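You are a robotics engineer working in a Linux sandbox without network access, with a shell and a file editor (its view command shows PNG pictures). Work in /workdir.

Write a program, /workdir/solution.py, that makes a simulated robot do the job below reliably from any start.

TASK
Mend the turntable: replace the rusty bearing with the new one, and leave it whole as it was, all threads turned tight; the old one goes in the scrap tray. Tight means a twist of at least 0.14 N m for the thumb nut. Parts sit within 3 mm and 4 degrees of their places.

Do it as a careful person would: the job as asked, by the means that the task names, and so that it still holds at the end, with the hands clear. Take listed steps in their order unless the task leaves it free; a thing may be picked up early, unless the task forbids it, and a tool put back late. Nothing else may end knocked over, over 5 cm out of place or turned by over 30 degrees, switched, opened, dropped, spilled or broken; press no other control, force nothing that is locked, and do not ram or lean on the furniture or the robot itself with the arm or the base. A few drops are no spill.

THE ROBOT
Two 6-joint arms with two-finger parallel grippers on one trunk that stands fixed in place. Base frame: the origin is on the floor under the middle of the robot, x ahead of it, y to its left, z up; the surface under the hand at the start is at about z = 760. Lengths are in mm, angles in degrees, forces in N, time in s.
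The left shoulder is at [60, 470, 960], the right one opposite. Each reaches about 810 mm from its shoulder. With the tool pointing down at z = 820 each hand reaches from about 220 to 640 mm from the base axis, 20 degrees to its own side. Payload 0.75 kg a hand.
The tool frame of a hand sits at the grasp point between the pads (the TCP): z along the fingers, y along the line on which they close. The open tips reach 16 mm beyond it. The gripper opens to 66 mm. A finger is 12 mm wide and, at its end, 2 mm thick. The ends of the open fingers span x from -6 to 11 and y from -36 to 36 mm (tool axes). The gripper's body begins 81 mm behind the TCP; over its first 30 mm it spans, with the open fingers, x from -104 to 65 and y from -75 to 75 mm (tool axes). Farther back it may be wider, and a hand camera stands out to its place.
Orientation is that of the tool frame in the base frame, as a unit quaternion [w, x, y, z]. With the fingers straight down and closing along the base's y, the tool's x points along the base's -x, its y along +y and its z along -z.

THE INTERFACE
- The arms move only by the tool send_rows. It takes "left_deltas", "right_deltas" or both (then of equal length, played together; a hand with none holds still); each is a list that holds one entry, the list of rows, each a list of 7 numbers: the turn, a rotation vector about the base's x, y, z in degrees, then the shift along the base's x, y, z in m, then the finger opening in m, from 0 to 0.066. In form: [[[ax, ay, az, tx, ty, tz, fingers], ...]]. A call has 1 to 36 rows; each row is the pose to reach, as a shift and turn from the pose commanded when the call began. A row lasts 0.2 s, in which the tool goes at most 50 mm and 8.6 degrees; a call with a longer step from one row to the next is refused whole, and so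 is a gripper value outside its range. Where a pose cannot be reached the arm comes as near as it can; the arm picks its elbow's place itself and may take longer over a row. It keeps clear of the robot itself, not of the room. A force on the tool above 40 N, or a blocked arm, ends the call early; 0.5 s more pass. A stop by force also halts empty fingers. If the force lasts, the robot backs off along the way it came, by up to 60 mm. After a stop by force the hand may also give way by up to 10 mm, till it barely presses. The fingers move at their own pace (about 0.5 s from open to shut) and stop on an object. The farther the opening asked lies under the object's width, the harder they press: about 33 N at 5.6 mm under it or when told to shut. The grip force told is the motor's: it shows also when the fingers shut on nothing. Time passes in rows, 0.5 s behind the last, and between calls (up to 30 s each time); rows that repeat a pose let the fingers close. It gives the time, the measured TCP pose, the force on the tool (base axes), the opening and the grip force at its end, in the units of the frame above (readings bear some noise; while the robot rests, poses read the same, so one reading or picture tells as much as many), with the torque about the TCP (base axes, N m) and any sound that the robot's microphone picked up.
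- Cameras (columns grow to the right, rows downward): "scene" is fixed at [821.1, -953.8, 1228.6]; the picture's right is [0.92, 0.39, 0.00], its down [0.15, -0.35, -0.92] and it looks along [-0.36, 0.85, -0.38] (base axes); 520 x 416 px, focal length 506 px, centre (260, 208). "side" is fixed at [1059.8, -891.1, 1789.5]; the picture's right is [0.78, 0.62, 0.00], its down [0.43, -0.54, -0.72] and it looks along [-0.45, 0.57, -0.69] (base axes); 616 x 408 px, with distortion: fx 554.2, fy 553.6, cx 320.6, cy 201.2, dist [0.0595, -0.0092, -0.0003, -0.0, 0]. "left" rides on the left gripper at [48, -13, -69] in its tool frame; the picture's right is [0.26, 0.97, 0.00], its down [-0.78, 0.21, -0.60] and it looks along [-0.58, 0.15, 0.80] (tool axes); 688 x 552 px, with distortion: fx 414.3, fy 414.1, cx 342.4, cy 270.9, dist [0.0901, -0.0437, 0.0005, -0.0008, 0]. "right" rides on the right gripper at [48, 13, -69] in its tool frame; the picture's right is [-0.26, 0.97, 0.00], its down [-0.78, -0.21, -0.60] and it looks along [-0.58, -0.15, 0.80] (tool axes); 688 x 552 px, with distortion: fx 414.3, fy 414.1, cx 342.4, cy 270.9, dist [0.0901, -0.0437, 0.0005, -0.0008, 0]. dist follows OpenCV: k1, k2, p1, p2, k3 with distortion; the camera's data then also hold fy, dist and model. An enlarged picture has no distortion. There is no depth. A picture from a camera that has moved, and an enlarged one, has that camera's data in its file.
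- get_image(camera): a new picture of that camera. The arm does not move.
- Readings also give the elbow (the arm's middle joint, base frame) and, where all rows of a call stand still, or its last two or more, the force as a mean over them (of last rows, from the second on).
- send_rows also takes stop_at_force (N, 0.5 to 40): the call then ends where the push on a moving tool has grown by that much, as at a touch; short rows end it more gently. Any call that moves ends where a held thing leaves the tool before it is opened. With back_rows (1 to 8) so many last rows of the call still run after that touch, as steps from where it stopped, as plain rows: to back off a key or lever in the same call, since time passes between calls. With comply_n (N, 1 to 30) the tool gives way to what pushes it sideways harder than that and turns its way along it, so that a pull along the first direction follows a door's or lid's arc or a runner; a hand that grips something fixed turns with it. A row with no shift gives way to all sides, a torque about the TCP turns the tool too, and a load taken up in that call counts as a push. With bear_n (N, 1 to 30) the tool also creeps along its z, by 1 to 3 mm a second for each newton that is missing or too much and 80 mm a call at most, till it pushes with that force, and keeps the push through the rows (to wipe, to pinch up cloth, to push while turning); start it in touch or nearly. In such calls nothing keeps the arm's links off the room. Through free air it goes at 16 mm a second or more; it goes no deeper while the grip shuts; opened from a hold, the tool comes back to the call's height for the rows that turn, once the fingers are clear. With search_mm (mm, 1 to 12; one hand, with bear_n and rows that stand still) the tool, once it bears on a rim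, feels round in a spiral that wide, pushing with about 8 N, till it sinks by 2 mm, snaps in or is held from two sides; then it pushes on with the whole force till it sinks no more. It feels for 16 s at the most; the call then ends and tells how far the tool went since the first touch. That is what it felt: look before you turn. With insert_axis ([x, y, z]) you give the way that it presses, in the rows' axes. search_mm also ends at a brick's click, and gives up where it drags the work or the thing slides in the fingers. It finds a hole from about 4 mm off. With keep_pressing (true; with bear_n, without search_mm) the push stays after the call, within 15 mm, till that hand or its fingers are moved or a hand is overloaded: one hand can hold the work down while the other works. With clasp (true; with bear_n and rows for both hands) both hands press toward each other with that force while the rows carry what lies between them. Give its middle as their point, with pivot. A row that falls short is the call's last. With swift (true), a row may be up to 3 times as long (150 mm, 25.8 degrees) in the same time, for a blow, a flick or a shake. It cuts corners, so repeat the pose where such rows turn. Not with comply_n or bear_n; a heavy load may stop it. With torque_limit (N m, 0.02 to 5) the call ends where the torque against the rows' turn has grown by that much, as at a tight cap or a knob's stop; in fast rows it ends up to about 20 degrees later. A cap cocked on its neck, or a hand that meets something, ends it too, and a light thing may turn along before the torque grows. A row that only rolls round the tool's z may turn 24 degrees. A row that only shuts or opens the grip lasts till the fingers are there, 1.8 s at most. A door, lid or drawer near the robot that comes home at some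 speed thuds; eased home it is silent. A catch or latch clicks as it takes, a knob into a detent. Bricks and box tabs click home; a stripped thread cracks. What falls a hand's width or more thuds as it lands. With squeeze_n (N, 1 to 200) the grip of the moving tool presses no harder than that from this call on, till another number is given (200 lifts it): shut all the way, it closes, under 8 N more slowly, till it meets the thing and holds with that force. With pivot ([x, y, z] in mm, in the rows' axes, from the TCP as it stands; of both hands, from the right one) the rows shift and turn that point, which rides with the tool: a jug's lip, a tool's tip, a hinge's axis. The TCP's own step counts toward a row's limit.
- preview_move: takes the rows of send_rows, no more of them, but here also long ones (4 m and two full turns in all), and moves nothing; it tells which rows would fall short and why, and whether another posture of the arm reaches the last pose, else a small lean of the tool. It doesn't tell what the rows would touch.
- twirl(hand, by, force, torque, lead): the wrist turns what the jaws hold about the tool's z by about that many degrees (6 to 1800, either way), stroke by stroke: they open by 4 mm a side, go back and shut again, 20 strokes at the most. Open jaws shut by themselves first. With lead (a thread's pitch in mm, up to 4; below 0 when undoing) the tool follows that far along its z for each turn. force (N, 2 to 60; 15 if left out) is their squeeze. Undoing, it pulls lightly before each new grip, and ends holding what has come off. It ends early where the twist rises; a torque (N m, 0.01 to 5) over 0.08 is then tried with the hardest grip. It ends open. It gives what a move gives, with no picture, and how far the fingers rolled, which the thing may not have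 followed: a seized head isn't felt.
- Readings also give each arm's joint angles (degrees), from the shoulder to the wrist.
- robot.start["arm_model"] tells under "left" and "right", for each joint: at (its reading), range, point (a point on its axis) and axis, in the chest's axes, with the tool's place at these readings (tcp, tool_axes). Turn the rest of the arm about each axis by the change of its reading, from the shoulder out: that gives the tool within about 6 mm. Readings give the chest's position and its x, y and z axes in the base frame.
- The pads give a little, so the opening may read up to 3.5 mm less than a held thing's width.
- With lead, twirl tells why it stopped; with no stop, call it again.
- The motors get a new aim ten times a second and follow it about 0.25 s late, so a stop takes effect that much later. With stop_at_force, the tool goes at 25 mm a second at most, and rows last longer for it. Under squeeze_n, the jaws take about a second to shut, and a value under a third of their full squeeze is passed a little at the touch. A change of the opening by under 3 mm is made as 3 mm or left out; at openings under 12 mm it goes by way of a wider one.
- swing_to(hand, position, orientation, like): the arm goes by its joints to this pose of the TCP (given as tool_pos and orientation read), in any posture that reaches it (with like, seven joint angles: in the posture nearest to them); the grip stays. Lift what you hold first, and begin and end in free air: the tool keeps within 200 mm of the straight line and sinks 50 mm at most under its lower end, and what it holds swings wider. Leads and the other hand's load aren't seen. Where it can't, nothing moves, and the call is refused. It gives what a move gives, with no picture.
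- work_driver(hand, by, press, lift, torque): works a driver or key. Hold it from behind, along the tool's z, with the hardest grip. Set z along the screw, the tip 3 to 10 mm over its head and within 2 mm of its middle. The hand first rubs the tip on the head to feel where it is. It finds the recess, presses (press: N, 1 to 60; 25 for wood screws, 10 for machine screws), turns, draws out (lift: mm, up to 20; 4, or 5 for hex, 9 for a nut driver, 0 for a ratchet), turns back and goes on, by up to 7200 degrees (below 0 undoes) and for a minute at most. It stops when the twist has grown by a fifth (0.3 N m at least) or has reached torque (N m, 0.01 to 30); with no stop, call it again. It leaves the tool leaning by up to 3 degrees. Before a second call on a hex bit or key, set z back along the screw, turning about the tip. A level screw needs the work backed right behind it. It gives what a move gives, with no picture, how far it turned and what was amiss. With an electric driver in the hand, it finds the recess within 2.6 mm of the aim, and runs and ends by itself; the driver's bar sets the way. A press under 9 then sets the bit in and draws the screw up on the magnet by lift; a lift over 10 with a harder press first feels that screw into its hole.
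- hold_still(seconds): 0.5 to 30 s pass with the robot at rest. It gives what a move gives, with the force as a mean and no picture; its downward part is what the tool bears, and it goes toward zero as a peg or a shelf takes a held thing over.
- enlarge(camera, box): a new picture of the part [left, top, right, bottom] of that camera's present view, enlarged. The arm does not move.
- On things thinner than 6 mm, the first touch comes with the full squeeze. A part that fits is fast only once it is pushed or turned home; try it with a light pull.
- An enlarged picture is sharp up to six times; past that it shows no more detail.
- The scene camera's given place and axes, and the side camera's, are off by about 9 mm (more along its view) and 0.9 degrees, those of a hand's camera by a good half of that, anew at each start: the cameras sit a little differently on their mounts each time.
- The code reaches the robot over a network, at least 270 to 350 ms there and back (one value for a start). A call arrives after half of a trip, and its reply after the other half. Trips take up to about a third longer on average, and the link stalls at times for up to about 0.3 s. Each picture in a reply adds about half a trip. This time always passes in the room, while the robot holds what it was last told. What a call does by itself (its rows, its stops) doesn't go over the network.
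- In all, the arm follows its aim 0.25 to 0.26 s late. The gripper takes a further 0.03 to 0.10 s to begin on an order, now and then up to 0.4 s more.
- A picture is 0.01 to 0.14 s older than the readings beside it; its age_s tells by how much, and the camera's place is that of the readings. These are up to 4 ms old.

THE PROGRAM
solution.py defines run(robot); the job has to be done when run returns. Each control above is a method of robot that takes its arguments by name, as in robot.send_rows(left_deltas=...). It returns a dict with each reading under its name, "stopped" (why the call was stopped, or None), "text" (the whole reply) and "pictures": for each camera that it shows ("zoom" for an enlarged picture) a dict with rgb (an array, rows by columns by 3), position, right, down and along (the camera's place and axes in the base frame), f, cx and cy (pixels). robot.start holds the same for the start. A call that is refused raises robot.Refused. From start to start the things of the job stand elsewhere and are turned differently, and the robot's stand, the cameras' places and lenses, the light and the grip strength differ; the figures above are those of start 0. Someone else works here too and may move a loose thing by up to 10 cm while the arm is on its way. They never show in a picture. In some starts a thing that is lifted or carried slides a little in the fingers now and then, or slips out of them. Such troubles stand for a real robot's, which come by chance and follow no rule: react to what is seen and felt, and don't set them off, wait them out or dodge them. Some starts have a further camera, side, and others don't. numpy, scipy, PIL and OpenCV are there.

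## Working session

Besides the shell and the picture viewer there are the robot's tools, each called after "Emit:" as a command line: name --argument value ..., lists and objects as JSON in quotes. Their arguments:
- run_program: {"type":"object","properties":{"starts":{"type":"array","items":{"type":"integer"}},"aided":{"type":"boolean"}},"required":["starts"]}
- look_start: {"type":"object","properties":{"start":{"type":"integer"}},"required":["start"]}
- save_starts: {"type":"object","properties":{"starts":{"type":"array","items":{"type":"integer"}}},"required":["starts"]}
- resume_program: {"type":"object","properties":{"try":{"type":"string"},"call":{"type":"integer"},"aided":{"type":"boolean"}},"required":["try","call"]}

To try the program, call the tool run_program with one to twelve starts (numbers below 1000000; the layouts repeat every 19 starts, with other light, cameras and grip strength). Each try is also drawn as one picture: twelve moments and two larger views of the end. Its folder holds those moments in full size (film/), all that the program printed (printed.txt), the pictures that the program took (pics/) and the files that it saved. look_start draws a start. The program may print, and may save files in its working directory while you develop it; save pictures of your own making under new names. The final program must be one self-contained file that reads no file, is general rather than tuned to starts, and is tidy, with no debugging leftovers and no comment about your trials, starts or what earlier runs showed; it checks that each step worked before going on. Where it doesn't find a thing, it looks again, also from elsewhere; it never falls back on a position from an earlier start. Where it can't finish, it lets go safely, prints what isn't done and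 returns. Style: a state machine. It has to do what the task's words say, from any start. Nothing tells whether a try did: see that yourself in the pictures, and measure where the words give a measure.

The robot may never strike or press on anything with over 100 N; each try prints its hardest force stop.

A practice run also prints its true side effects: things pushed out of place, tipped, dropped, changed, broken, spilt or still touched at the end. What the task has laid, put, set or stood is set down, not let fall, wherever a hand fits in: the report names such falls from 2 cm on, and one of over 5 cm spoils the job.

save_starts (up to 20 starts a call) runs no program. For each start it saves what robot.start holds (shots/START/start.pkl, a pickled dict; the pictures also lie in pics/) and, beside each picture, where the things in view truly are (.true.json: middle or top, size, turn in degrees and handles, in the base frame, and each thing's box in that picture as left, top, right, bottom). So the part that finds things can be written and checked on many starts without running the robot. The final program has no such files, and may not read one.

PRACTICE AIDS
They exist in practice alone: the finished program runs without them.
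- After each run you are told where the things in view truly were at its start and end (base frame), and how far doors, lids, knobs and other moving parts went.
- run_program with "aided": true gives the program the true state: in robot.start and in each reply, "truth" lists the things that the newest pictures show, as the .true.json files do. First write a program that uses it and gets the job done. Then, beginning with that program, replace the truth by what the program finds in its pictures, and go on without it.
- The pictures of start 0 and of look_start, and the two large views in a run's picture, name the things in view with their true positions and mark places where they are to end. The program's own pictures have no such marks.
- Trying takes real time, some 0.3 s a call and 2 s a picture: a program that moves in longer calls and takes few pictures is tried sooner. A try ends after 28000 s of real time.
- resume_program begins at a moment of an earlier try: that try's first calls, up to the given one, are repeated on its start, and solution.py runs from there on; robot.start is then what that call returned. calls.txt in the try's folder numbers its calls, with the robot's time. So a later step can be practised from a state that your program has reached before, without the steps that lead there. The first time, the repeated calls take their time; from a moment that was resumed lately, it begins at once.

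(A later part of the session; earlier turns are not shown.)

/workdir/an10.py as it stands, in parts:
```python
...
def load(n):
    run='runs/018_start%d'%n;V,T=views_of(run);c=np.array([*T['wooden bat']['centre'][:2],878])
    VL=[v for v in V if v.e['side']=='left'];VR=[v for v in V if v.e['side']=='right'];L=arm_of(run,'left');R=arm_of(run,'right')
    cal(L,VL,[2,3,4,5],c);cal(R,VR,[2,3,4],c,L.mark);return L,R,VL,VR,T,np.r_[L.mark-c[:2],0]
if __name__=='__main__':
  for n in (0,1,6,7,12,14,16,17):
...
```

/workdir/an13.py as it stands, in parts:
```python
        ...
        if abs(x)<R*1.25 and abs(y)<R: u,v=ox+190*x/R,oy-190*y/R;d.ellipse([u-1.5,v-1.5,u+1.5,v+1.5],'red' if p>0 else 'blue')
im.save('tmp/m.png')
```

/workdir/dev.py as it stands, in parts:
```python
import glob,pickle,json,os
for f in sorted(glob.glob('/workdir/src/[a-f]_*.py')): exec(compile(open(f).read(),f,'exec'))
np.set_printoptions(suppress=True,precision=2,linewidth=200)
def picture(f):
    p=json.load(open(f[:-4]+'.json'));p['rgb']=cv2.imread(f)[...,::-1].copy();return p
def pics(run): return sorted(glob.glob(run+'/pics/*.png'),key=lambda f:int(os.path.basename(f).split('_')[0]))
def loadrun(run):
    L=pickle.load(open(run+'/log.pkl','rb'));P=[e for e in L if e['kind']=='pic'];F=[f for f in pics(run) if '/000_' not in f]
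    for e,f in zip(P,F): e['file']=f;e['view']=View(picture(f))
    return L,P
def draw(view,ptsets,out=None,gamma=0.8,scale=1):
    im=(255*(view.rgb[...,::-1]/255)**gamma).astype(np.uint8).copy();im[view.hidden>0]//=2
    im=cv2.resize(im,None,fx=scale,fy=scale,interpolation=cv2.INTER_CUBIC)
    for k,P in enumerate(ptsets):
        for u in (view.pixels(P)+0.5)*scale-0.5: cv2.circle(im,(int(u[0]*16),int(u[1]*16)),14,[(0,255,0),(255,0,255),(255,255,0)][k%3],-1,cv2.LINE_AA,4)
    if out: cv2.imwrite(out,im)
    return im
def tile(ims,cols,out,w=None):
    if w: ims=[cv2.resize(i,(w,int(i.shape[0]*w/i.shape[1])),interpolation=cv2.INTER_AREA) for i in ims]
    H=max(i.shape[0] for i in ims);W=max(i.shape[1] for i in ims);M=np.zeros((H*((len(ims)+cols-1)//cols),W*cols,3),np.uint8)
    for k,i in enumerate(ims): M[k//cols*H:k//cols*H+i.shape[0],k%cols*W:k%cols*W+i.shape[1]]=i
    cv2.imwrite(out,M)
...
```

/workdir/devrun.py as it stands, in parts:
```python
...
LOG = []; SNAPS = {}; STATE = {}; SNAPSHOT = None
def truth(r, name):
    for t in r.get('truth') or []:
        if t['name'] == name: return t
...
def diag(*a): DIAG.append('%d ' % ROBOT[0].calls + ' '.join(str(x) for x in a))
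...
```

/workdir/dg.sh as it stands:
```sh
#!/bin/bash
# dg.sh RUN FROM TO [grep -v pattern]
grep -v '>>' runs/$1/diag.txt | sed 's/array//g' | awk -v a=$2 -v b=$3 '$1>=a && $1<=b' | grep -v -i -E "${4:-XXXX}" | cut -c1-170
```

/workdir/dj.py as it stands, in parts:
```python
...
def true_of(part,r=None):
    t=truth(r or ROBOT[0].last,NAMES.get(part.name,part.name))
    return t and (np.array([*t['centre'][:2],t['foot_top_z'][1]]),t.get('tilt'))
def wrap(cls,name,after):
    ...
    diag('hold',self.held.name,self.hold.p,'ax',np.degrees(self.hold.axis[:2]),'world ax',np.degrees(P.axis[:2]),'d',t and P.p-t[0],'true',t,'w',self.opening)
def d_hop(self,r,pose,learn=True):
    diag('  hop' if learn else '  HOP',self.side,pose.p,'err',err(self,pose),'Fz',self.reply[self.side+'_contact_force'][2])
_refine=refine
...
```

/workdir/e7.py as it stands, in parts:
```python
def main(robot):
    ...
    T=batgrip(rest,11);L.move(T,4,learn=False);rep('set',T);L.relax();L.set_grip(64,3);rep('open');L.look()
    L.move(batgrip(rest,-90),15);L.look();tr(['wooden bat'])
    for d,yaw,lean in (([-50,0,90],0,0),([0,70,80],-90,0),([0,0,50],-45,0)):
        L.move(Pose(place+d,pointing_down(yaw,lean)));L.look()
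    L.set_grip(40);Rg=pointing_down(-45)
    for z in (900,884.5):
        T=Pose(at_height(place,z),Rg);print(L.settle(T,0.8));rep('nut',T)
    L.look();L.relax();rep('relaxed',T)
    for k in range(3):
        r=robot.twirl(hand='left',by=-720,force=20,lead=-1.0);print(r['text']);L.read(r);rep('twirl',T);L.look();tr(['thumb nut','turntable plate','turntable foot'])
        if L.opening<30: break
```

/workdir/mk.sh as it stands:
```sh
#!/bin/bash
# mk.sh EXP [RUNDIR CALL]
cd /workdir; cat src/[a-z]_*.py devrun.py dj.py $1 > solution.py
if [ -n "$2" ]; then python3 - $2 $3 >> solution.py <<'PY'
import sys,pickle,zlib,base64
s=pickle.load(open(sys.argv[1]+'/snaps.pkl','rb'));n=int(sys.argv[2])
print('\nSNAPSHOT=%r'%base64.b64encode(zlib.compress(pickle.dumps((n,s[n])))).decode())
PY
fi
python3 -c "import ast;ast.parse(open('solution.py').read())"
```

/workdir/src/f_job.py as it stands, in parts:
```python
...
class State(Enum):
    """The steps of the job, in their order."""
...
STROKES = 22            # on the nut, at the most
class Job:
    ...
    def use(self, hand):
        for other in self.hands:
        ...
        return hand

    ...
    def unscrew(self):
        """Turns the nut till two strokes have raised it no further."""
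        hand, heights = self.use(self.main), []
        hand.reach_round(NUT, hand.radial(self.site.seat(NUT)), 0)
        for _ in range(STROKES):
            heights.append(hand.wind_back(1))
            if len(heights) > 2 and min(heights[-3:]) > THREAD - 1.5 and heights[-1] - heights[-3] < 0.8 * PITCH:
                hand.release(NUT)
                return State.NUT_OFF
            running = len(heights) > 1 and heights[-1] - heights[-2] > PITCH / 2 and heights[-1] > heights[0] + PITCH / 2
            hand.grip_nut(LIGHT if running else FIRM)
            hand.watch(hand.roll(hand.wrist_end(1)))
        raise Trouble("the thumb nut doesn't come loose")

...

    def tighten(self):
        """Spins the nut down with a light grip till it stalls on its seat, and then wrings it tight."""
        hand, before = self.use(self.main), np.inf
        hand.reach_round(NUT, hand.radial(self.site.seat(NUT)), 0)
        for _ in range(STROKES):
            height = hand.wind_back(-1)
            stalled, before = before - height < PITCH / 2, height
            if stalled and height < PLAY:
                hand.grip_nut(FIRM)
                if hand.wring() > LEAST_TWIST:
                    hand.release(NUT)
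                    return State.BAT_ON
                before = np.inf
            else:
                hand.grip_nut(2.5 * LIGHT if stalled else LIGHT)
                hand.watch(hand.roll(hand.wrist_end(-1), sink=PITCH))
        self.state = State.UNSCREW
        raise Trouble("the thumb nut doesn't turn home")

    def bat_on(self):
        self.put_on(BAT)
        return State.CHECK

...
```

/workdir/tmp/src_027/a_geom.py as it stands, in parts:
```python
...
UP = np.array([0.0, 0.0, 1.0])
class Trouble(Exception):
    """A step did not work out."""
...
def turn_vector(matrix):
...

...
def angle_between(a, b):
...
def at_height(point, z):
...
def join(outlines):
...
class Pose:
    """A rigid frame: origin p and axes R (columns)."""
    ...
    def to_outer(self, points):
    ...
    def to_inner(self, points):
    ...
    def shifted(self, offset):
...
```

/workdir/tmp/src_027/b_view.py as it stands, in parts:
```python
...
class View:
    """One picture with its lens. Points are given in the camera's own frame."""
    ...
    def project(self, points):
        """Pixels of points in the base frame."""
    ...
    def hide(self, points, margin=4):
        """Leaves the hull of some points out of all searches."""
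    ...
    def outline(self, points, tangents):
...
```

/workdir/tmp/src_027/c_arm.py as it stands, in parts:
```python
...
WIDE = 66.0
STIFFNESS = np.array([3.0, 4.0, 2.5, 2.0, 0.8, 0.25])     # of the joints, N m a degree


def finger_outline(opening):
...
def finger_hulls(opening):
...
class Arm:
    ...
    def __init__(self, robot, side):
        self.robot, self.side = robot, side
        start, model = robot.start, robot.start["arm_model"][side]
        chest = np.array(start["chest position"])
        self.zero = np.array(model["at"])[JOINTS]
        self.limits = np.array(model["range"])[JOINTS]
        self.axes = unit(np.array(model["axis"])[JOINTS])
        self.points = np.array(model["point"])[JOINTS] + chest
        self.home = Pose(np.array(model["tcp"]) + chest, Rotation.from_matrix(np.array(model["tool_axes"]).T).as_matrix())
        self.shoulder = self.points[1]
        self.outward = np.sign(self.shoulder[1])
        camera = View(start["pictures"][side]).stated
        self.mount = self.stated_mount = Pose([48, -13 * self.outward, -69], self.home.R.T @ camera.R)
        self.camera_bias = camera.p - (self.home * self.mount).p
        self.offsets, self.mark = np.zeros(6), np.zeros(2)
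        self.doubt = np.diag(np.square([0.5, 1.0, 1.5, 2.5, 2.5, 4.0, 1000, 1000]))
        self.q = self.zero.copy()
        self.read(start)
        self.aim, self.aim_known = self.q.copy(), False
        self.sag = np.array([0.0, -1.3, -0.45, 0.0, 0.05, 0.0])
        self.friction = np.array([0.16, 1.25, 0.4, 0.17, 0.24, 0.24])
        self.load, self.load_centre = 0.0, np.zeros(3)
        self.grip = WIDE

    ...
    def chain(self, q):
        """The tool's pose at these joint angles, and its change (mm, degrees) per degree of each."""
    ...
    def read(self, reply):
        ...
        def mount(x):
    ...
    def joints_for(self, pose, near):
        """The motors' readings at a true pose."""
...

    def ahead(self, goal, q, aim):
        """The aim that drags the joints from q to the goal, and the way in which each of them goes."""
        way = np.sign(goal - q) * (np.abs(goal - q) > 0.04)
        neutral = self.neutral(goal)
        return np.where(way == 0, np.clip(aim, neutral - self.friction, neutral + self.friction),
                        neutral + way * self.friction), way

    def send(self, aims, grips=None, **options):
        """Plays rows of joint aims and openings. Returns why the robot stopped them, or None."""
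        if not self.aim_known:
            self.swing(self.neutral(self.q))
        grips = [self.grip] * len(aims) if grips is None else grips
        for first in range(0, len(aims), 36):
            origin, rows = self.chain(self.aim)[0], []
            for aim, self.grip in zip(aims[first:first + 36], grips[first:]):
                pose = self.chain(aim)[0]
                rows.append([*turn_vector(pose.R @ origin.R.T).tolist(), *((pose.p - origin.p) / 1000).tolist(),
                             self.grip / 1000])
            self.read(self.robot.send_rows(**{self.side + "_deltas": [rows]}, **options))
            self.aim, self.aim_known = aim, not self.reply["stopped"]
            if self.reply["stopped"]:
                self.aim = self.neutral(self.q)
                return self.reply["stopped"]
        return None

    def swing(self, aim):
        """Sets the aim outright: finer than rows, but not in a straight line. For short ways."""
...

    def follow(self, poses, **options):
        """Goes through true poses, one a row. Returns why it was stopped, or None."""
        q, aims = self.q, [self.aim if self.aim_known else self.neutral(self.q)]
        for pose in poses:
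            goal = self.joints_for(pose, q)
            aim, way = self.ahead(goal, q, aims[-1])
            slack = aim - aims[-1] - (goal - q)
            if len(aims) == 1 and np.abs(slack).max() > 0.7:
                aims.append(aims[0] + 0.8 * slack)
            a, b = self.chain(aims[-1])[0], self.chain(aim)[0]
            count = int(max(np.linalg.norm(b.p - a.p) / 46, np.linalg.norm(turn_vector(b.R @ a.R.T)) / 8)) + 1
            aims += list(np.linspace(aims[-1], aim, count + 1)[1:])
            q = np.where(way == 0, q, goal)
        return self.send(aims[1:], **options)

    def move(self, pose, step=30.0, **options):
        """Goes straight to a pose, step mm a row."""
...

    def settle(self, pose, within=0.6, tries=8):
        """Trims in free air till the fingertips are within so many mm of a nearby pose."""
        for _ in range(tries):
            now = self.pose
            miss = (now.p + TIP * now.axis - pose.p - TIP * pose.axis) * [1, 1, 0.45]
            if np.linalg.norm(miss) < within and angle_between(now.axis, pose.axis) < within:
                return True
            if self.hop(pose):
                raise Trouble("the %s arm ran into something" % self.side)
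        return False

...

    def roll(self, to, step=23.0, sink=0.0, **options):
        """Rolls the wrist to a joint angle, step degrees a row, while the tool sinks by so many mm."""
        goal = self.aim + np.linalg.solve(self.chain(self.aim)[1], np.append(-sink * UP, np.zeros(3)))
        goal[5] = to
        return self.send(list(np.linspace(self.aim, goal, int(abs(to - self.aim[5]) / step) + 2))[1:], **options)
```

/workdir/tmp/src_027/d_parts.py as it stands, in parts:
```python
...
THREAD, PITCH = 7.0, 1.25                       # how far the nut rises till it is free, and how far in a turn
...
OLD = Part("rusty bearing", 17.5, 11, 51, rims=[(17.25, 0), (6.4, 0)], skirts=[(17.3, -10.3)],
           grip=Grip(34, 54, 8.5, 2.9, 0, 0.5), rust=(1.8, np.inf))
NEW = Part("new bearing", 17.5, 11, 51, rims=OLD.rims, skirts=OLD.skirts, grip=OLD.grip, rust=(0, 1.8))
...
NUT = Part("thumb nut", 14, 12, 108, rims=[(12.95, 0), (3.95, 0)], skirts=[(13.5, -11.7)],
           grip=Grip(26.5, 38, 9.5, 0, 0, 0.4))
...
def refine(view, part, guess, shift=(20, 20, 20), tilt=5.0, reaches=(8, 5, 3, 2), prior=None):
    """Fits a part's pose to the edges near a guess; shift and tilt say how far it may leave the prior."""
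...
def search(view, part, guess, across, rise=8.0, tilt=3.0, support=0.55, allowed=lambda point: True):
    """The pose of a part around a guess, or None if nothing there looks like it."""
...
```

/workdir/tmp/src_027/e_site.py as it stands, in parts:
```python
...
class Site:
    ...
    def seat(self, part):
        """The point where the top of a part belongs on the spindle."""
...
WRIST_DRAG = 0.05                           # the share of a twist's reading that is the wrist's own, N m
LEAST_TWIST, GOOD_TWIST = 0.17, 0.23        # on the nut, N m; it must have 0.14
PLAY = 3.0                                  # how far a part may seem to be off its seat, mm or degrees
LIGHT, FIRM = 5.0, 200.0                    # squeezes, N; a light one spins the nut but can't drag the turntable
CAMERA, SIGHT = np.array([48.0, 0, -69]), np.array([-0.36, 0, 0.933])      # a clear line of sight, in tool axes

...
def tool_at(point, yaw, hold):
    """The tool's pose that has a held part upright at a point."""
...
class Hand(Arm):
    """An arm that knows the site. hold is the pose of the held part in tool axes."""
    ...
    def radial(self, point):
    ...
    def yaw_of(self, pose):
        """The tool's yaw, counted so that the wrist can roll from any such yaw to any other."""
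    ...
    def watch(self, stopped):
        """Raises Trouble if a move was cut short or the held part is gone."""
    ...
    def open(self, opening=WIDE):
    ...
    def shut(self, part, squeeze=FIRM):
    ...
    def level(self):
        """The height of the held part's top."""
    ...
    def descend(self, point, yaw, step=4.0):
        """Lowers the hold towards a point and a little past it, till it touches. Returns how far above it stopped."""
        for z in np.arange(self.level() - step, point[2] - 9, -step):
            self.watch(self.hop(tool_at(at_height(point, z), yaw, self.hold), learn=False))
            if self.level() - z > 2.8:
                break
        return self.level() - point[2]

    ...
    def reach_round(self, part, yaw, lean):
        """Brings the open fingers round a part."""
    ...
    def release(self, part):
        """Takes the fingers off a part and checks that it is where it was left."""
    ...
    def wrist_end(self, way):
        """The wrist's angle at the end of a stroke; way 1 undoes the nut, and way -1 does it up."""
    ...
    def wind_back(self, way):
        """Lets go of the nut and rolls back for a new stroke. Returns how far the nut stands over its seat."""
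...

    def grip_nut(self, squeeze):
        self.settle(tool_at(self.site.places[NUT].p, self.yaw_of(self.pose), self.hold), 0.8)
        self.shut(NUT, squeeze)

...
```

```bash
cd /workdir
cat > ed.py <<'EOF'
def sub(path, old, new):
    s=open(path).read()
    assert s.count(old)==1, (path, old, s.count(old))
    open(path,'w').write(s.replace(old,new))
def between(path, a, b, new):
    s=open(path).read();i=s.index(a);j=s.index(b,i) if b else len(s)
    open(path,'w').write(s[:i]+new+s[j:])
A,B,C,D,E,F=['/workdir/src/'+n for n in ('a_geom.py','b_view.py','c_arm.py','d_parts.py','e_site.py','f_job.py')]
EOF
python3 - <<'EOF'
from ed import *
sub(C,'''N m a degree
''','''N m a degree
FINEST = np.array([0.04, 0.08, 0.08, 0.12, 0.12, 0.3])    # the least step that a joint is moved for, degrees
''')
sub(C,'np.array([0.16, 1.25, 0.4, 0.17, 0.24, 0.24])','np.array([0.14, 1.25, 0.38, 0.12, 0.12, 0.22])')
between(C,'    def ahead(self','    def send(self','')
between(C,'    def follow(self','    def settle(self','''    def follow(self, poses):
        """Goes through true poses, one a row. Returns why it was stopped, or None."""
        q, aims = self.q, [self.aim if self.aim_known else self.neutral(self.q)]
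        for pose in poses:
            goal = self.joints_for(pose, q)
            way, neutral = np.sign(goal - q) * (np.abs(goal - q) > FINEST.min()), self.neutral(goal)
            aim = neutral + np.where(way == 0, np.clip(aims[-1] - neutral, -self.friction, self.friction), way * self.friction)
            slack = aim - aims[-1] - (goal - q)
            if len(aims) == 1 and np.abs(slack).max() > 0.7:
                aims.append(aims[0] + 0.8 * slack)
            a, b = self.chain(aims[-1])[0], self.chain(aim)[0]
            count = int(max(np.linalg.norm(b.p - a.p) / 46, np.linalg.norm(turn_vector(b.R @ a.R.T)) / 8)) + 1
            aims += list(np.linspace(aims[-1], aim, count + 1)[1:])
            q = np.where(way == 0, q, goal)
        return self.send(aims[1:])

    def hop(self, pose, trim=False):
        """Makes a short, fine move. A trim, in free air, also learns how far the joints sag and drag."""
        before, goal = self.q, self.joints_for(pose, self.q)
        way = np.sign(goal - before) * (np.abs(goal - before) > FINEST)
        aim = self.neutral(np.where(way == 0, before, goal)) + way * self.friction * (0.92 if trim else 1)
        stopped = self.swing(aim)
        if trim and not stopped:
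            lead = aim - self.neutral(self.q)
            surprise = lead - way * self.friction
            dragged = (way != 0) & ((way * (self.q - before) > 0.08) | (way * surprise > 0))
            surprise = np.where(dragged, surprise, lead - np.clip(lead, -self.friction, self.friction))
            self.sag += 0.3 * surprise
            self.friction[1] = np.clip(self.friction[1] + 0.2 * way[1] * surprise[1] * dragged[1], 0.3, 2.5)
        return stopped

''')
sub(C,'''            if self.hop(pose):''','''            if self.hop(pose, trim=True):''')
s=open(E).read().replace(', learn=False)',')');open(E,'w').write(s)
sub(E,'''LIGHT, FIRM = 5.0, 200.0                    # squeezes, N; a light one spins the nut but can't drag the turntable
''','''LIGHT, MEDIUM, FIRM = 5.0, 17.0, 200.0      # squeezes, N; the lighter, the less they drag the loose turntable
''')
between(E,'    def grip_nut(self',None,'''    def stroke(self, way, squeeze, step=23.0, **options):
        """Grips the nut and rolls it as far as the wrist goes. Returns whether that was cut short."""
        self.settle(tool_at(self.site.places[NUT].p, self.yaw_of(self.pose), self.hold), 0.8)
        self.shut(NUT, squeeze)
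        stopped = self.roll(self.wrist_end(way), step, PITCH * (way < 0), **options)
        if self.opening < NUT.grip.width - 3:
            raise Trouble("the fingers came off the %s" % NUT.name)
        return bool(stopped)

    def wring(self):
        """Does the gripped nut up by small steps till it is tight or the fingers slip. Returns the greatest twist."""
        end, most = self.wrist_end(-1), 0.0
        self.shut(NUT)
        for _ in range(16):
            self.watch(self.swing(np.append(self.neutral(self.q)[:5], self.q[5] + 3 * np.sign(end))))
            most = max(most, self.moment[2] - WRIST_DRAG)
            if most > GOOD_TWIST or self.moment[2] - WRIST_DRAG < most - 0.08 or self.q[5] / end > 1.06:
                break
        return most
''')
sub(F,'''            hand.grip_nut(LIGHT if running else FIRM)
            hand.watch(hand.roll(hand.wrist_end(1)))
''','''            hand.stroke(1, LIGHT if running else FIRM)
''')
between(F,'    def tighten(self','    def bat_on','''    def tighten(self):
        """Spins the nut down, feels for its seat over the last turns, and then wrings it tight."""
        hand, before = self.use(self.main), np.inf
        hand.reach_round(NUT, hand.radial(self.site.seat(NUT)), 0)
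        for _ in range(STROKES):
            height = hand.wind_back(-1)
            if PLAY < height < before - PITCH / 2:
                hand.stroke(-1, LIGHT)
            elif hand.stroke(-1, MEDIUM, 7, torque_limit=0.06) or height < PITCH:
                if hand.wring() > LEAST_TWIST:
                    break
            before = height
        else:
            height = np.inf
        hand.release(NUT)
        if height > PLAY + PITCH:
            self.state = State.UNSCREW
            raise Trouble("the thumb nut doesn't turn home")
        return State.BAT_ON

''')
EOF
sed -i "s/def d_hop(self,r,pose,learn=True):/def d_hop(self,r,pose,trim=False):/; s/'  hop' if learn else/'  hop' if trim else/" dj.py
cat > e18.py <<'EOF'
def main(robot):
    J=STATE['J'];h=J.use(J.main);h.friction[[0,2,3,4,5]]=[.14,.38,.12,.12,.22]
    def foot():
        t=truth(robot.shot,'turntable foot');return '(%d %d %d)'%(*t['centre'][:2],t['yaw'])
    out=[];st=Hand.stroke;wr=Hand.wring;wb=Hand.wind_back
    def st2(s,way,sq,*a,**k):
        r=st(s,way,sq,*a,**k);out.append('%s%s'%({5:'L',17:'M',200:'F'}[sq],'!%d'%s.q[5] if r else ''));return r
    def wr2(s):
        n=len(LOG);r=wr(s);out.append('W '+' '.join('%.2f'%e['r']['left_moment'][2] for e in LOG[n:] if e['kind']=='swing'));return r
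    def wb2(s,way):
        r=wb(s,way);out.append('h%.1f'%r+(foot() if foot()!=wb2.last else ''));wb2.last=foot();return r
    wb2.last=''
    Hand.stroke,Hand.wring,Hand.wind_back=st2,wr2,wb2
    for n in range(8):
        try: J.tighten()
        except Trouble as t: out.append(str(t))
        h.reach_round(NUT,h.radial(J.site.seat(NUT)),0);h.wind_back(1)
        h.settle(tool_at(J.site.places[NUT].p,h.yaw_of(h.pose),h.hold),0.8);h.shut(NUT);m=[]
        for k in range(8):
            h.swing(np.append(h.neutral(h.q)[:5],h.q[5]+3));m.append(-h.moment[2])
        out.append('B '+' '.join('%.2f'%x for x in m))
        h.wind_back(1);h.stroke(1,FIRM,23-n);h.roll(h.q[5]-40*n);h.wind_back(1);h.stroke(1,LIGHT);h.wind_back(1);h.stroke(1,LIGHT);h.release(NUT)
        print(' '.join(out));out.clear()
EOF
./mk.sh e18.py runs/027_start8 461; grep -n "self.move\|\.move(\|ahead(" src/*.py
```

```text
(no output)
```

Emit:
resume_program --try "027_start8" --call 461 --aided true

```text
start 8: the program ran to its end; ended at 2131 s after 780 calls; force stops 0; side effects: none; picture: runs/029_start8/film.png
truly, at the start (base frame, mm): turntable foot middle [434.0, 73.0, 824.0], turned -108.0 degrees; new bearing middle [374.0, -150.0, 776.0], turned -100.0 degrees; turntable plate middle [434.0, 73.0, 843.0], turned -108.0 degrees; wooden bat middle [434.0, 73.0, 867.0], turned -108.0 degrees; thumb nut middle [434.0, 73.0, 872.0], turned -108.0 degrees; rusty bearing middle [434.0, 73.0, 816.0], turned -108.0 degrees; whirler scrap top [462.0, -177.0, 774.0], turned -90.0 degrees; scrap tray middle [462.0, -177.0, 783.0], turned -90.0 degrees; repair board middle [401.0, 47.0, 778.0], turned -90.0 degrees
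truly, at the end (base frame, mm): turntable foot middle [392.0, 79.0, 824.0], turned -139.0 degrees; new bearing middle [392.0, 78.0, 816.0], turned -122.0 degrees; turntable plate middle [392.0, 78.0, 843.0], turned -144.0 degrees; wooden bat middle [447.0, 269.0, 806.0], turned -109.0 degrees; thumb nut middle [392.0, 79.0, 874.0], turned 156.0 degrees; rusty bearing middle [460.0, -175.0, 780.0], turned -105.0 degrees; whirler scrap top [462.0, -177.0, 774.0], turned -90.0 degrees; repair board middle [400.0, 48.0, 778.0], turned -90.0 degrees; scrap tray middle [462.0, -177.0, 783.0], turned -90.0 degrees; painted plate middle [699.0, -18.0, 771.0], turned -90.0 degrees; phone middle [659.0, 283.0, 765.0], turned -126.0 degrees; turntable leaflet middle [374.0, -554.0, 893.0], turned -89.0 degrees; palette middle [799.0, 142.0, 766.0], turned -52.0 degrees
h7.0(433 77 -104) L h6.2(432 76 -105) L h5.1 L h3.7 L h3.1(428 75 -109) M h1.5(425 74 -111) M h0.2 M!-148 W 0.07 0.25 0.32 h-0.4 B 0.21 0.13 0.14 0.23 0.27 0.31 0.28 0.28 h-0.5 F h0.6 L h1.4(426 77 -108) L
h2.7 M h1.9(420 76 -113) M h0.4(417 76 -116) M!-159 W -0.07 0.27 0.30 h-0.6(414 76 -119) B 0.15 0.21 0.26 0.23 0.16 0.24 0.14 0.14 h-0.4 F h0.4(414 75 -119) L h1.4 L
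h2.5 M h1.7(411 76 -123) M h0.7(411 77 -123) M!-159 W -0.05 0.31 h-0.5(410 77 -124) B 0.25 0.19 0.16 0.21 0.15 0.11 0.10 0.06 h-0.3(411 77 -123) F h0.3 L h1.6 L
h2.6 M h1.4 M h0.5(408 77 -126) M!-77 W -0.02 0.24 0.24 0.26 0.30 h-0.4(406 78 -127) B 0.32 0.28 0.25 0.26 0.17 0.21 0.20 0.15 h-0.5 F h0.2 L h1.4 L
h2.6 M h1.4 M h0.3(403 78 -131) M!-50 W 0.00 0.22 0.28 h-0.4(402 78 -131) B 0.23 0.25 0.15 0.13 0.18 0.11 0.07 0.05 h-0.4 F h0.2 L h1.2 L
h2.5 M h1.3(403 78 -131) M h0.5(398 78 -135) M!-22 W -0.02 0.24 0.30 h-0.4(397 78 -136) B 0.24 0.25 0.25 0.25 0.23 0.19 0.20 0.13 h-0.6 F h-0.0(396 78 -136) L h1.1 L
h2.2 M h1.1(394 79 -138) M W 0.09 0.08 0.08 0.08 0.06 h0.4(393 79 -139) M!48 W -0.05 0.20 0.22 0.25 0.25 0.20 0.24 0.30 h-0.5 B 0.27 0.30 0.26 0.24 0.24 0.21 0.13 0.15 h-0.6 F h-0.2(393 78 -139) L h0.9 L
h2.2 M h1.3 M h0.1(393 79 -139) M!90 W -0.01 0.20 0.27 0.27 0.33 h-0.7(392 79 -140) B 0.23 0.24 0.23 0.20 0.22 0.11 0.14 0.08 h-0.6(392 79 -139) F h-0.0 L h0.7 L
```

```bash
cd /workdir
python3 - <<'EOF'
from ed import *
between(C,'    def roll(self',None,'''    def roll(self, to, step=23.0, **options):
        """Rolls the wrist to a joint angle, step degrees a row."""
        goal = np.append(self.aim[:5], to)
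        return self.send(list(np.linspace(self.aim, goal, int(abs(to - self.aim[5]) / step) + 2))[1:], **options)
''')
sub(E,'''        stopped = self.roll(self.wrist_end(way), step, PITCH * (way < 0), **options)
''','''        if way < 0:
            self.watch(self.hop(self.pose.shifted(-LEAN_IN * UP)))
        stopped = self.roll(self.wrist_end(way), step, **options)
''')
sub(E,'''LIGHT, MEDIUM''','''LEAN_IN = 2.0                               # how far the hand leads a nut that sinks, mm
LIGHT, MEDIUM''')
s=open('e18.py').read()
s=s.replace("    for n in range(8):\n","    for n in range(8):\n        globals()['LEAN_IN']=(1.5,4)[n%2];out.append('in%.1f'%LEAN_IN)\n")
s=s.replace("for k in range(8):","for k in range(3):").replace("h.stroke(1,FIRM,23-n);h.roll(h.q[5]-40*n)","h.stroke(1,FIRM)").replace("h.stroke(1,LIGHT);h.release","h.stroke(1,LIGHT);h.wind_back(1);h.stroke(1,LIGHT);h.release")
s=s.replace("r=st(s,way,sq,*a,**k);out.append('%s%s'%({5:'L',17:'M',200:'F'}[sq],","r=st(s,way,sq,*a,**k);out.append('%s%.0f%s'%({5:'L',17:'M',200:'F'}[sq],s.level()-J.site.places[NUT].p[2],")
open('e18.py','w').write(s)
EOF
./mk.sh e18.py runs/027_start8 461
```

```text
(no output)
```

Emit:
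resume_program --try "027_start8" --call 461 --aided true

```text
start 8: the program ran to its end; ended at 2358 s after 873 calls; force stops 0; side effects: none; picture: runs/030_start8/film.png
truly, at the start (base frame, mm): turntable foot middle [434.0, 73.0, 824.0], turned -108.0 degrees; new bearing middle [374.0, -150.0, 776.0], turned -100.0 degrees; turntable plate middle [434.0, 73.0, 843.0], turned -108.0 degrees; wooden bat middle [434.0, 73.0, 867.0], turned -108.0 degrees; thumb nut middle [434.0, 73.0, 872.0], turned -108.0 degrees; rusty bearing middle [434.0, 73.0, 816.0], turned -108.0 degrees; whirler scrap top [462.0, -177.0, 774.0], turned -90.0 degrees; scrap tray middle [462.0, -177.0, 783.0], turned -90.0 degrees; repair board middle [401.0, 47.0, 778.0], turned -90.0 degrees
truly, at the end (base frame, mm): turntable foot middle [428.0, 81.0, 824.0], turned -104.0 degrees; new bearing middle [428.0, 80.0, 816.0], turned -86.0 degrees; turntable plate middle [428.0, 81.0, 843.0], turned -103.0 degrees; wooden bat middle [447.0, 269.0, 806.0], turned -109.0 degrees; thumb nut middle [428.0, 81.0, 876.0], turned 99.0 degrees; rusty bearing middle [459.0, -175.0, 780.0], turned -105.0 degrees; whirler scrap top [462.0, -177.0, 774.0], turned -90.0 degrees; repair board middle [400.0, 48.0, 778.0], turned -90.0 degrees; scrap tray middle [462.0, -177.0, 783.0], turned -90.0 degrees; painted plate middle [699.0, -18.0, 771.0], turned -90.0 degrees; phone middle [659.0, 283.0, 765.0], turned -126.0 degrees; palette middle [799.0, 142.0, 766.0], turned -52.0 degrees; turntable leaflet middle [374.0, -554.0, 893.0], turned -89.0 degrees
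in1.5 h7.1(433 77 -104) L-1 h6.0 L-2 h5.1 L-3 h3.8 L-1 h2.6 M-1 h2.0 M-2 h0.4(432 77 -104) M-1!-85 W -0.02 0.19 0.24 0.20 0.24 0.28 h-0.3 B 0.22 0.26 0.21 h-0.4 F1 h0.7 L1 h1.8 L1 h2.8 L1
in4.0 h4.1 L-4 h2.9 M-5 h1.8 M-2 h0.7(433 77 -104) M-4!-160 W -0.01 0.28 h-0.4 B 0.24 0.22 0.18 h-0.6 F1 h0.5 L0 h1.8 L-0 h2.7 L-1
in1.5 h4.0 L-1 h3.1 L-1 h1.8 M-1 h0.6(432 77 -104) M-0!-160 W -0.03 0.25 0.28 h-0.6 B 0.32 0.31 0.26 h-0.7 F0 h0.7 L-0 h1.8 L1 h2.8(433 79 -102) L2
in4.0 h4.1(433 80 -102) L-5 h2.7 M-4 h1.7 M-2 h0.5 M-3!-152 W -0.06 0.24 0.30 h-0.3 B 0.17 0.31 0.21 h-0.2 F1 h0.4 L-1 h2.0(432 80 -102) L-1 h2.9 L-1
in1.5 h4.0 L-1 h2.9 M-1 h1.8 M0 h0.8 M1 W 0.16 0.14 0.15 0.17 0.24 h-0.5(431 81 -102) B 0.10 0.10 0.22 h-0.6 F2 h0.6 L1 h1.9 L1 h2.8 L1
in4.0 h4.0 L-6 h2.8 M-4 h1.8 M-0 h0.6 M-1!-160 W -0.04 0.30 h-0.4 B 0.31 0.27 0.30 h-0.2 F1 h0.7 L-0 h1.8 L3 h2.7 L-1
in1.5 h4.1 L-2 h2.8 M-1 h1.8(430 82 -102) M-0 h0.9(428 81 -104) M1!-152 W -0.07 0.20 0.26 0.29 h-0.5(428 82 -104) B 0.23 0.31 0.23 h-0.4 F1 h0.6 L2 h1.7 L2 h2.7 L1
in4.0 h4.2 L-4 h2.9 M-3 h1.4(428 81 -104) M-4 h0.6 M-2!-136 W 0.04 0.26 0.29 h-0.4 B 0.26 0.22 0.21 h-0.6 F0 h0.8 L0 h1.8 L-1 h2.7 L-0
```

```bash
cd /workdir
python3 - <<'EOF'
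from ed import *
sub(E,'LEAN_IN = 2.0 ','LEAN_IN = 2.5 ')
sub(E,'= 0.17, 0.23 ','= 0.19, 0.23 ')
between(E,'    def wring(self',None,'''    def wring(self):
        """Does the gripped nut up by small steps till it is tight or the fingers slip. Returns whether it is tight."""
        end, most = self.wrist_end(-1), 0.0
        self.shut(NUT)
        for _ in range(16):
            if self.q[5] / end > 1.06:
                return False
            self.watch(self.swing(np.append(self.neutral(self.q)[:5], self.q[5] + 3 * np.sign(end))))
            twist = self.moment[2] - WRIST_DRAG
            most = max(most, twist)
            if most > GOOD_TWIST or twist < most - 0.08:
                break
        return most > LEAST_TWIST
''')
sub(F,'''                if hand.wring() > LEAST_TWIST:''','''                if hand.wring():''')
EOF
tail -1 runs/027_start10/diag.txt; grep -n 'NEW_ON' runs/027_start10/diag.txt | head -3; ./dg.sh 027_start10 285 335 'hop' | cut -c1-200
```

```text
576 SURVEY@0 BAT_OFF@44 UNSCREW@73 NUT_OFF@158 PLATE_OFF@182 OLD_OFF@216 NEW_ON@287 NEW_ON@311 PLATE_ON@369 NUT_ON@414 TIGHTEN@448 BAT_ON@528 CHECK@566
287:287 ===== NEW_ON
313:311 ===== NEW_ON
577:576 SURVEY@0 BAT_OFF@44 UNSCREW@73 NUT_OFF@158 PLATE_OFF@182 OLD_OFF@216 NEW_ON@287 NEW_ON@311 PLATE_ON@369 NUT_ON@414 TIGHTEN@448 BAT_ON@528 CHECK@566
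287 sight right rusty bearing [467.15 -90.37 787.04] ax [0.16 0.53] d [-3.85 -3.37  2.04] true (([471., -87., 785.]), 0)
287      fits [('rus', 0.88, 1.0), ('rus', 0.86, 1.0), ('rus', 0.72, 1.0)]
287 ===== NEW_ON
289  travel right [ 150. -260. 1080.] yaw 45 err [-0.45 -2.46  7.01  1.55 -0.98 -0.06]
291  travel left [364.31 100.4  922.06] yaw -60 err [0.22 1.11 0.06 0.16 0.28 0.28]
292 sight left foot [365.05  98.78 877.02] ax [ 0.   -0.04] d [ -8.95 -12.22   0.02] true (([374., 111., 877.]), 0)
292      fits [('foo', 0.94, 0.62), ('foo', 0.94, 0.62), ('foo', 0.94, 0.62)]
294  travel left [337.64 -74.84 878.39] yaw -60 err [-1.63  2.09 -2.89  0.48  0.57  0.17]
295 sight left new bearing [328.36 -83.64 778.23] ax [0.66 0.18] d [-12.64 -12.64  -2.77] true (([341., -71., 781.]), 0)
295      fits [('new', 0.67, 0.75), ('new', 0.67, 0.76), ('new', 0.67, 0.76)]
296  travel left [327.55 -82.24 809.79] yaw -60 err [-0.33  0.88 -1.74  0.33  0.25  0.11]
297 sight left new bearing [327.87 -83.04 780.08] ax [-0.32  1.21] d [-13.13 -12.04  -0.92] true (([341., -71., 781.]), 0)
297      fits [('new', 0.79, 1.0), ('new', 0.79, 1.0), ('new', 0.65, 1.0)]
310 hold new bearing [1.78 0.05 8.14] ax [-15.03  -0.03] world ax [-0.42  0.63] d [-13.39 -12.23  -0.55] true (([341., -71., 792.]), 0) w 33.3
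310      fits [('new', 0.9, 0.84), ('new', 0.87, 0.84), ('new', 0.66, 0.81)]
310 took new bearing left e12 lean 16 yaw -60 to [365.13  98.99 821.  ] -60
311 STOP stopped in row 4 (left hand): the held thing left the tool; the commanded pose is now the measured one
311 ===== NEW_ON
315  travel left [ 150.  260. 1080.] yaw -45 err [-1.25  2.64  7.09 -1.84 -0.83  0.13]
316  travel right [ 309.32 -129.96  963.91] yaw 70 err [-0.91  0.02 -1.28 -0.47 -0.33  0.12]
319  travel right [332.81 -81.99 846.58] yaw 55 err [ 0.94  2.26  0.19 -0.17 -0.3   0.03]
320      fits [('new', 0.92, 0.61), ('new', 0.77, 1.0), ('new', 0.55, 0.79)]
321  travel right [ 150. -260. 1080.] yaw 45 err [-0.07 -0.41  3.53  0.75 -0.63  0.05]
322  travel left [364.24 100.18 922.06] yaw -60 err [-0.28  1.66  1.54 -0.11  0.1   0.15]
323 sight left foot [364.79  99.05 877.02] ax [ 0.02 -0.04] d [ -9.21 -11.95   0.02] true (([374., 111., 877.]), 0)
323      fits [('foo', 0.95, 0.62), ('foo', 0.95, 0.62), ('foo', 0.95, 0.62)]
325  travel left [337.09 -75.03 878.23] yaw -60 err [-0.24  3.06 -1.24  0.17  0.3   0.14]
326 sight left new bearing [327.78 -83.9  778.3 ] ax [0.5  0.31] d [-13.22 -12.9   -2.7 ] true (([341., -71., 781.]), 0)
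326      fits [('new', 0.69, 0.72), ('new', 0.69, 0.72), ('new', 0.69, 0.72)]
327  travel left [326.97 -82.5  809.86] yaw -60 err [ 0.82  1.21  0.1   0.09 -0.09 -0.05]
328 sight left new bearing [327.53 -83.   779.91] ax [-0.26  1.41] d [-13.47 -12.    -1.09] true (([341., -71., 781.]), 0)
328      fits [('new', 0.8, 1.0), ('new', 0.8, 1.0), ('new', 0.78, 1.0)]
334 hold new bearing [0.29 0.1  7.36] ax [-14.93   0.53] world ax [0.02 0.89] d [-12.7  -11.74  -1.23] true (([342., -70., 793.]), 0) w 33.0
334      fits [('new', 0.85, 0.84), ('new', 0.85, 0.84), ('new', 0.63, 0.84)]
334 took new bearing left e12 lean 16 yaw -60 to [365.05  98.78 821.  ] -60
```

```bash
cd /workdir && cat > an14.py <<'EOF'
# an14.py RUN PART CALL... : crop with fitted outline
import sys
exec(open('dev.py').read())
def view_at(run,call):
    L=pickle.load(open(run+'/log.pkl','rb'));S=[e for e in L if e['kind']=='shot'];F=pics(run)[-len(S):]
    k=[e['call'] for e in S].index(call);e=[e for e in L if e['kind']=='pic' and e['call']==call][0]
    v=View(picture(F[k]));v.pose=Pose(*e['cam']);v.mount=Pose(*e['mount']);v.opening=e['w'];v.truth={t['name']:t for t in S[k]['truth'] or []}
    for h in finger_hulls(e['w']): v.hide(v.mount.to_inner(h))
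    return v
def crop(v,P,part,size=150,scale=3,show=True):
    im=draw(v,[v.pose.to_inner(P.to_outer(part.outline(P.to_inner(v.pose.p))[0]))] if show else [],scale=scale)
    u=(v.project(P.p)*scale).astype(int);h=size*scale//2
    return np.pad(im,((h,h),(h,h),(0,0)))[u[1]:u[1]+2*h,u[0]:u[0]+2*h]
if __name__=='__main__':
    part=globals()[sys.argv[2]];ims=[[],[]]
    for c in sys.argv[3:]:
        v=view_at('runs/'+sys.argv[1],int(c));t=v.truth[{'foot':'turntable foot','plate':'turntable plate'}.get(part.name,part.name)]
        P=search(v,part,Pose([*t['centre'][:2],t['foot_top_z'][1]]),30);print(P.p,t['foot_top_z'])
        size=int(3.2*part.radius*414/np.linalg.norm(P.p-v.pose.p))
        for k in (0,1): ims[k].append(cv2.resize(crop(v,P,part,size,4,k),(400,400),interpolation=cv2.INTER_AREA))
    tile(ims[0]+ims[1],len(ims[0]),'tmp/m.png')
EOF
python3 an14.py 027_start10 NEW 295 297 310
```

```text
[328.35 -83.62 778.28] [770.0, 781.0]
[327.86 -83.04 780.08] [770.0, 781.0]
[327.62 -83.24 791.45] [781.0, 792.0]
```

View /workdir/tmp/m.png

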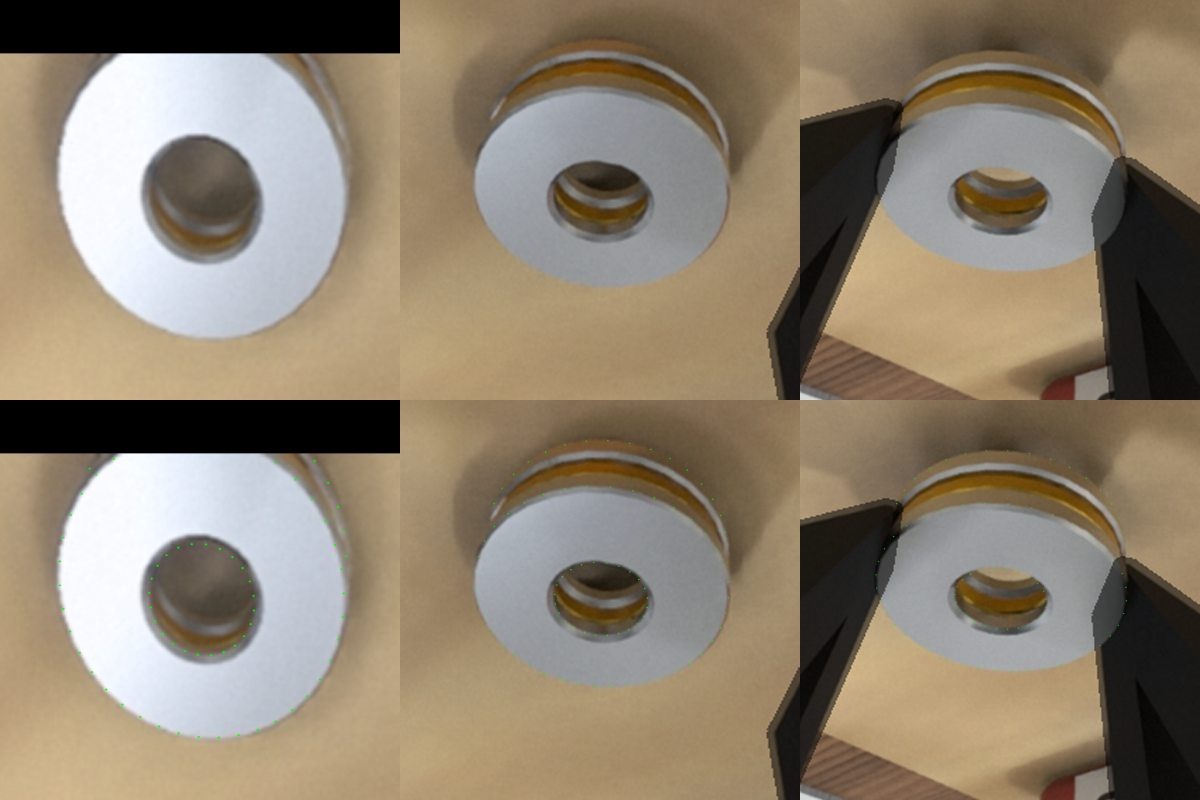

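```bash
cd /workdir && cat > an15.py <<'EOF'
import sys,re
__name__='x';exec(open('an14.py').read())
def cases(part,runs):
    out=[]
    for run in runs:
        for l in open(run+'/diag.txt'):
            m=re.match(r'(\d+) sight \w+ %s \[(.*?)\] ax.*true \(array\(\[(.*?)\]'%part.name,l)
            if m: out.append((view_at(run,int(m[1])),np.array(m[2].split(),float),float(m[3].split(',')[2])))
    return out
runs=sorted(glob.glob('runs/027_*'))+sorted(glob.glob('runs/025_*'))
for part,variants in ((NEW,[(17.25,6.4),(17.25,7.0),(17.0,7.0),(16.9,7.0),(16.9,6.8)]),(OLD,[(17.25,6.4),(17.25,7.0),(17.0,7.0),(17.0,6.4),(17.25,6.7)])):
    C=cases(part,runs);far=np.array([np.linalg.norm(p-v.pose.p)>140 for v,p,z in C]);print(part.name,len(C),far.sum())
    for ro,ri in variants:
        part.rims=[(ro,0),(ri,0)];R=[]
        for v,p,z in C:
            s=refine(v,part,Pose(p),(50,50,4),3,(10,6,4,2,2),Pose(at_height(p,z)));R.append((s.support,s.pose.p[2]-z,angle_between(s.pose.axis,UP)))
        R=np.array(R);print(ro,ri,*['sup %.2f min %.2f dz %.1f+-%.1f tilt %.1f |'%(r[:,0].mean(),r[:,0].min(),r[:,1].mean(),r[:,1].std(),r[:,2].mean()) for r in (R[far],R[~far])])
EOF
python3 an15.py
```

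```text
new bearing 50 21
17.25 6.4 sup 0.66 min 0.57 dz -2.2+-1.1 tilt 1.1 | sup 0.74 min 0.57 dz -1.5+-0.6 tilt 1.5 |
17.25 7.0 sup 0.81 min 0.70 dz -2.1+-1.0 tilt 1.3 | sup 0.70 min 0.60 dz -1.6+-0.7 tilt 1.4 |
17.0 7.0 sup 0.86 min 0.74 dz -0.2+-1.0 tilt 1.1 | sup 0.73 min 0.62 dz -0.8+-0.7 tilt 1.6 |
16.9 7.0 sup 0.88 min 0.74 dz 0.5+-1.0 tilt 0.9 | sup 0.75 min 0.65 dz -0.4+-0.7 tilt 1.4 |
16.9 6.8 sup 0.81 min 0.67 dz 0.5+-1.0 tilt 1.4 | sup 0.68 min 0.49 dz -0.5+-0.8 tilt 1.9 |
rusty bearing 57 19
17.25 6.4 sup 0.81 min 0.59 dz 1.0+-0.6 tilt 1.4 | sup 0.84 min 0.65 dz -0.0+-0.7 tilt 1.1 |
17.25 7.0 sup 0.80 min 0.69 dz 0.9+-0.6 tilt 1.1 | sup 0.78 min 0.65 dz 0.2+-0.7 tilt 1.4 |
17.0 7.0 sup 0.78 min 0.67 dz 2.3+-0.4 tilt 1.4 | sup 0.79 min 0.61 dz 0.9+-0.7 tilt 1.7 |
17.0 6.4 sup 0.80 min 0.55 dz 2.4+-0.4 tilt 1.8 | sup 0.83 min 0.62 dz 0.5+-0.6 tilt 1.8 |
17.25 6.7 sup 0.83 min 0.64 dz 0.9+-0.6 tilt 1.0 | sup 0.77 min 0.65 dz 0.0+-0.7 tilt 0.8 |
```

```bash
cd /workdir && python3 - <<'EOF'
s=open('an15.py').read()
s=s[:s.index('for part,variants')]+'''for part,variants in ((NEW,[(16.9,7.1,17.3,-10.3),(16.85,7.2,17.3,-10.3),(16.85,7.1,17.3,-7.3),(16.85,7.1,17.45,-10.5),(16.85,7.1,0,0)]),(OLD,[(17.3,6.5,17.3,-10.3),(17.35,6.6,17.3,-10.3),(17.35,6.6,17.45,-10.5)]),(NUT,[(12.95,3.95,13.5,-11.7),(13.1,3.95,13.5,-11.7),(12.95,4.1,13.5,-11.7),(12.95,3.95,13.8,-11.5)])):
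    C=cases(part,runs)[::1+2*(part is NUT)];far=np.array([np.linalg.norm(p-v.pose.p)>140 for v,p,z in C]);print(part.name,len(C),far.sum())
    for ro,ri,rs,zs in variants:
        part.rims=[(ro,0),(ri,0)];part.skirts=[(rs,zs)]*(rs>0);R=[]
        for v,p,z in C:
            s=refine(v,part,Pose(p),(50,50,4),3,(10,6,4,2,2),Pose(at_height(p,z)));R.append((s.support,s.pose.p[2]-z,angle_between(s.pose.axis,UP)))
        R=np.array(R);print(ro,ri,rs,zs,*['sup %.2f min %.2f dz %.1f+-%.1f tilt %.1f |'%(r[:,0].mean(),r[:,0].min(),r[:,1].mean(),r[:,1].std(),r[:,2].mean()) for r in (R[far],R[~far])])
'''
open('an15.py','w').write(s)
EOF
python3 an15.py
```

```text
new bearing 50 21
16.9 7.1 17.3 -10.3 sup 0.90 min 0.74 dz 0.5+-0.9 tilt 0.6 | sup 0.80 min 0.63 dz -0.2+-0.6 tilt 1.1 |
16.85 7.2 17.3 -10.3 sup 0.89 min 0.72 dz 0.8+-0.9 tilt 0.5 | sup 0.80 min 0.63 dz 0.1+-0.6 tilt 0.8 |
16.85 7.1 17.3 -7.3 sup 0.92 min 0.81 dz 1.3+-1.1 tilt 0.9 | sup 0.82 min 0.68 dz 0.3+-0.8 tilt 1.2 |
16.85 7.1 17.45 -10.5 sup 0.89 min 0.72 dz 0.6+-0.9 tilt 0.5 | sup 0.78 min 0.61 dz -0.1+-0.6 tilt 1.1 |
16.85 7.1 0 0 sup 0.94 min 0.81 dz 0.9+-0.9 tilt 0.5 | sup 0.85 min 0.66 dz 0.4+-0.8 tilt 0.6 |
rusty bearing 57 19
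17.3 6.5 17.3 -10.3 sup 0.81 min 0.61 dz 0.7+-0.6 tilt 1.3 | sup 0.85 min 0.63 dz -0.2+-0.7 tilt 0.9 |
17.35 6.6 17.3 -10.3 sup 0.81 min 0.61 dz 0.3+-0.6 tilt 1.1 | sup 0.84 min 0.63 dz -0.3+-0.7 tilt 0.9 |
17.35 6.6 17.45 -10.5 sup 0.81 min 0.62 dz -0.1+-0.5 tilt 1.3 | sup 0.84 min 0.62 dz -0.8+-0.6 tilt 1.1 |
thumb nut 102 10
12.95 3.95 13.5 -11.7 sup 0.89 min 0.82 dz 0.4+-1.0 tilt 1.7 | sup 0.89 min 0.72 dz 0.5+-0.7 tilt 0.6 |
13.1 3.95 13.5 -11.7 sup 0.88 min 0.79 dz -0.5+-1.6 tilt 1.7 | sup 0.86 min 0.69 dz 0.1+-0.7 tilt 1.0 |
12.95 4.1 13.5 -11.7 sup 0.86 min 0.80 dz -0.5+-0.6 tilt 1.9 | sup 0.89 min 0.74 dz 0.2+-0.6 tilt 0.5 |
12.95 3.95 13.8 -11.5 sup 0.90 min 0.82 dz 0.2+-0.9 tilt 1.7 | sup 0.89 min 0.74 dz 0.1+-0.7 tilt 0.8 |
```

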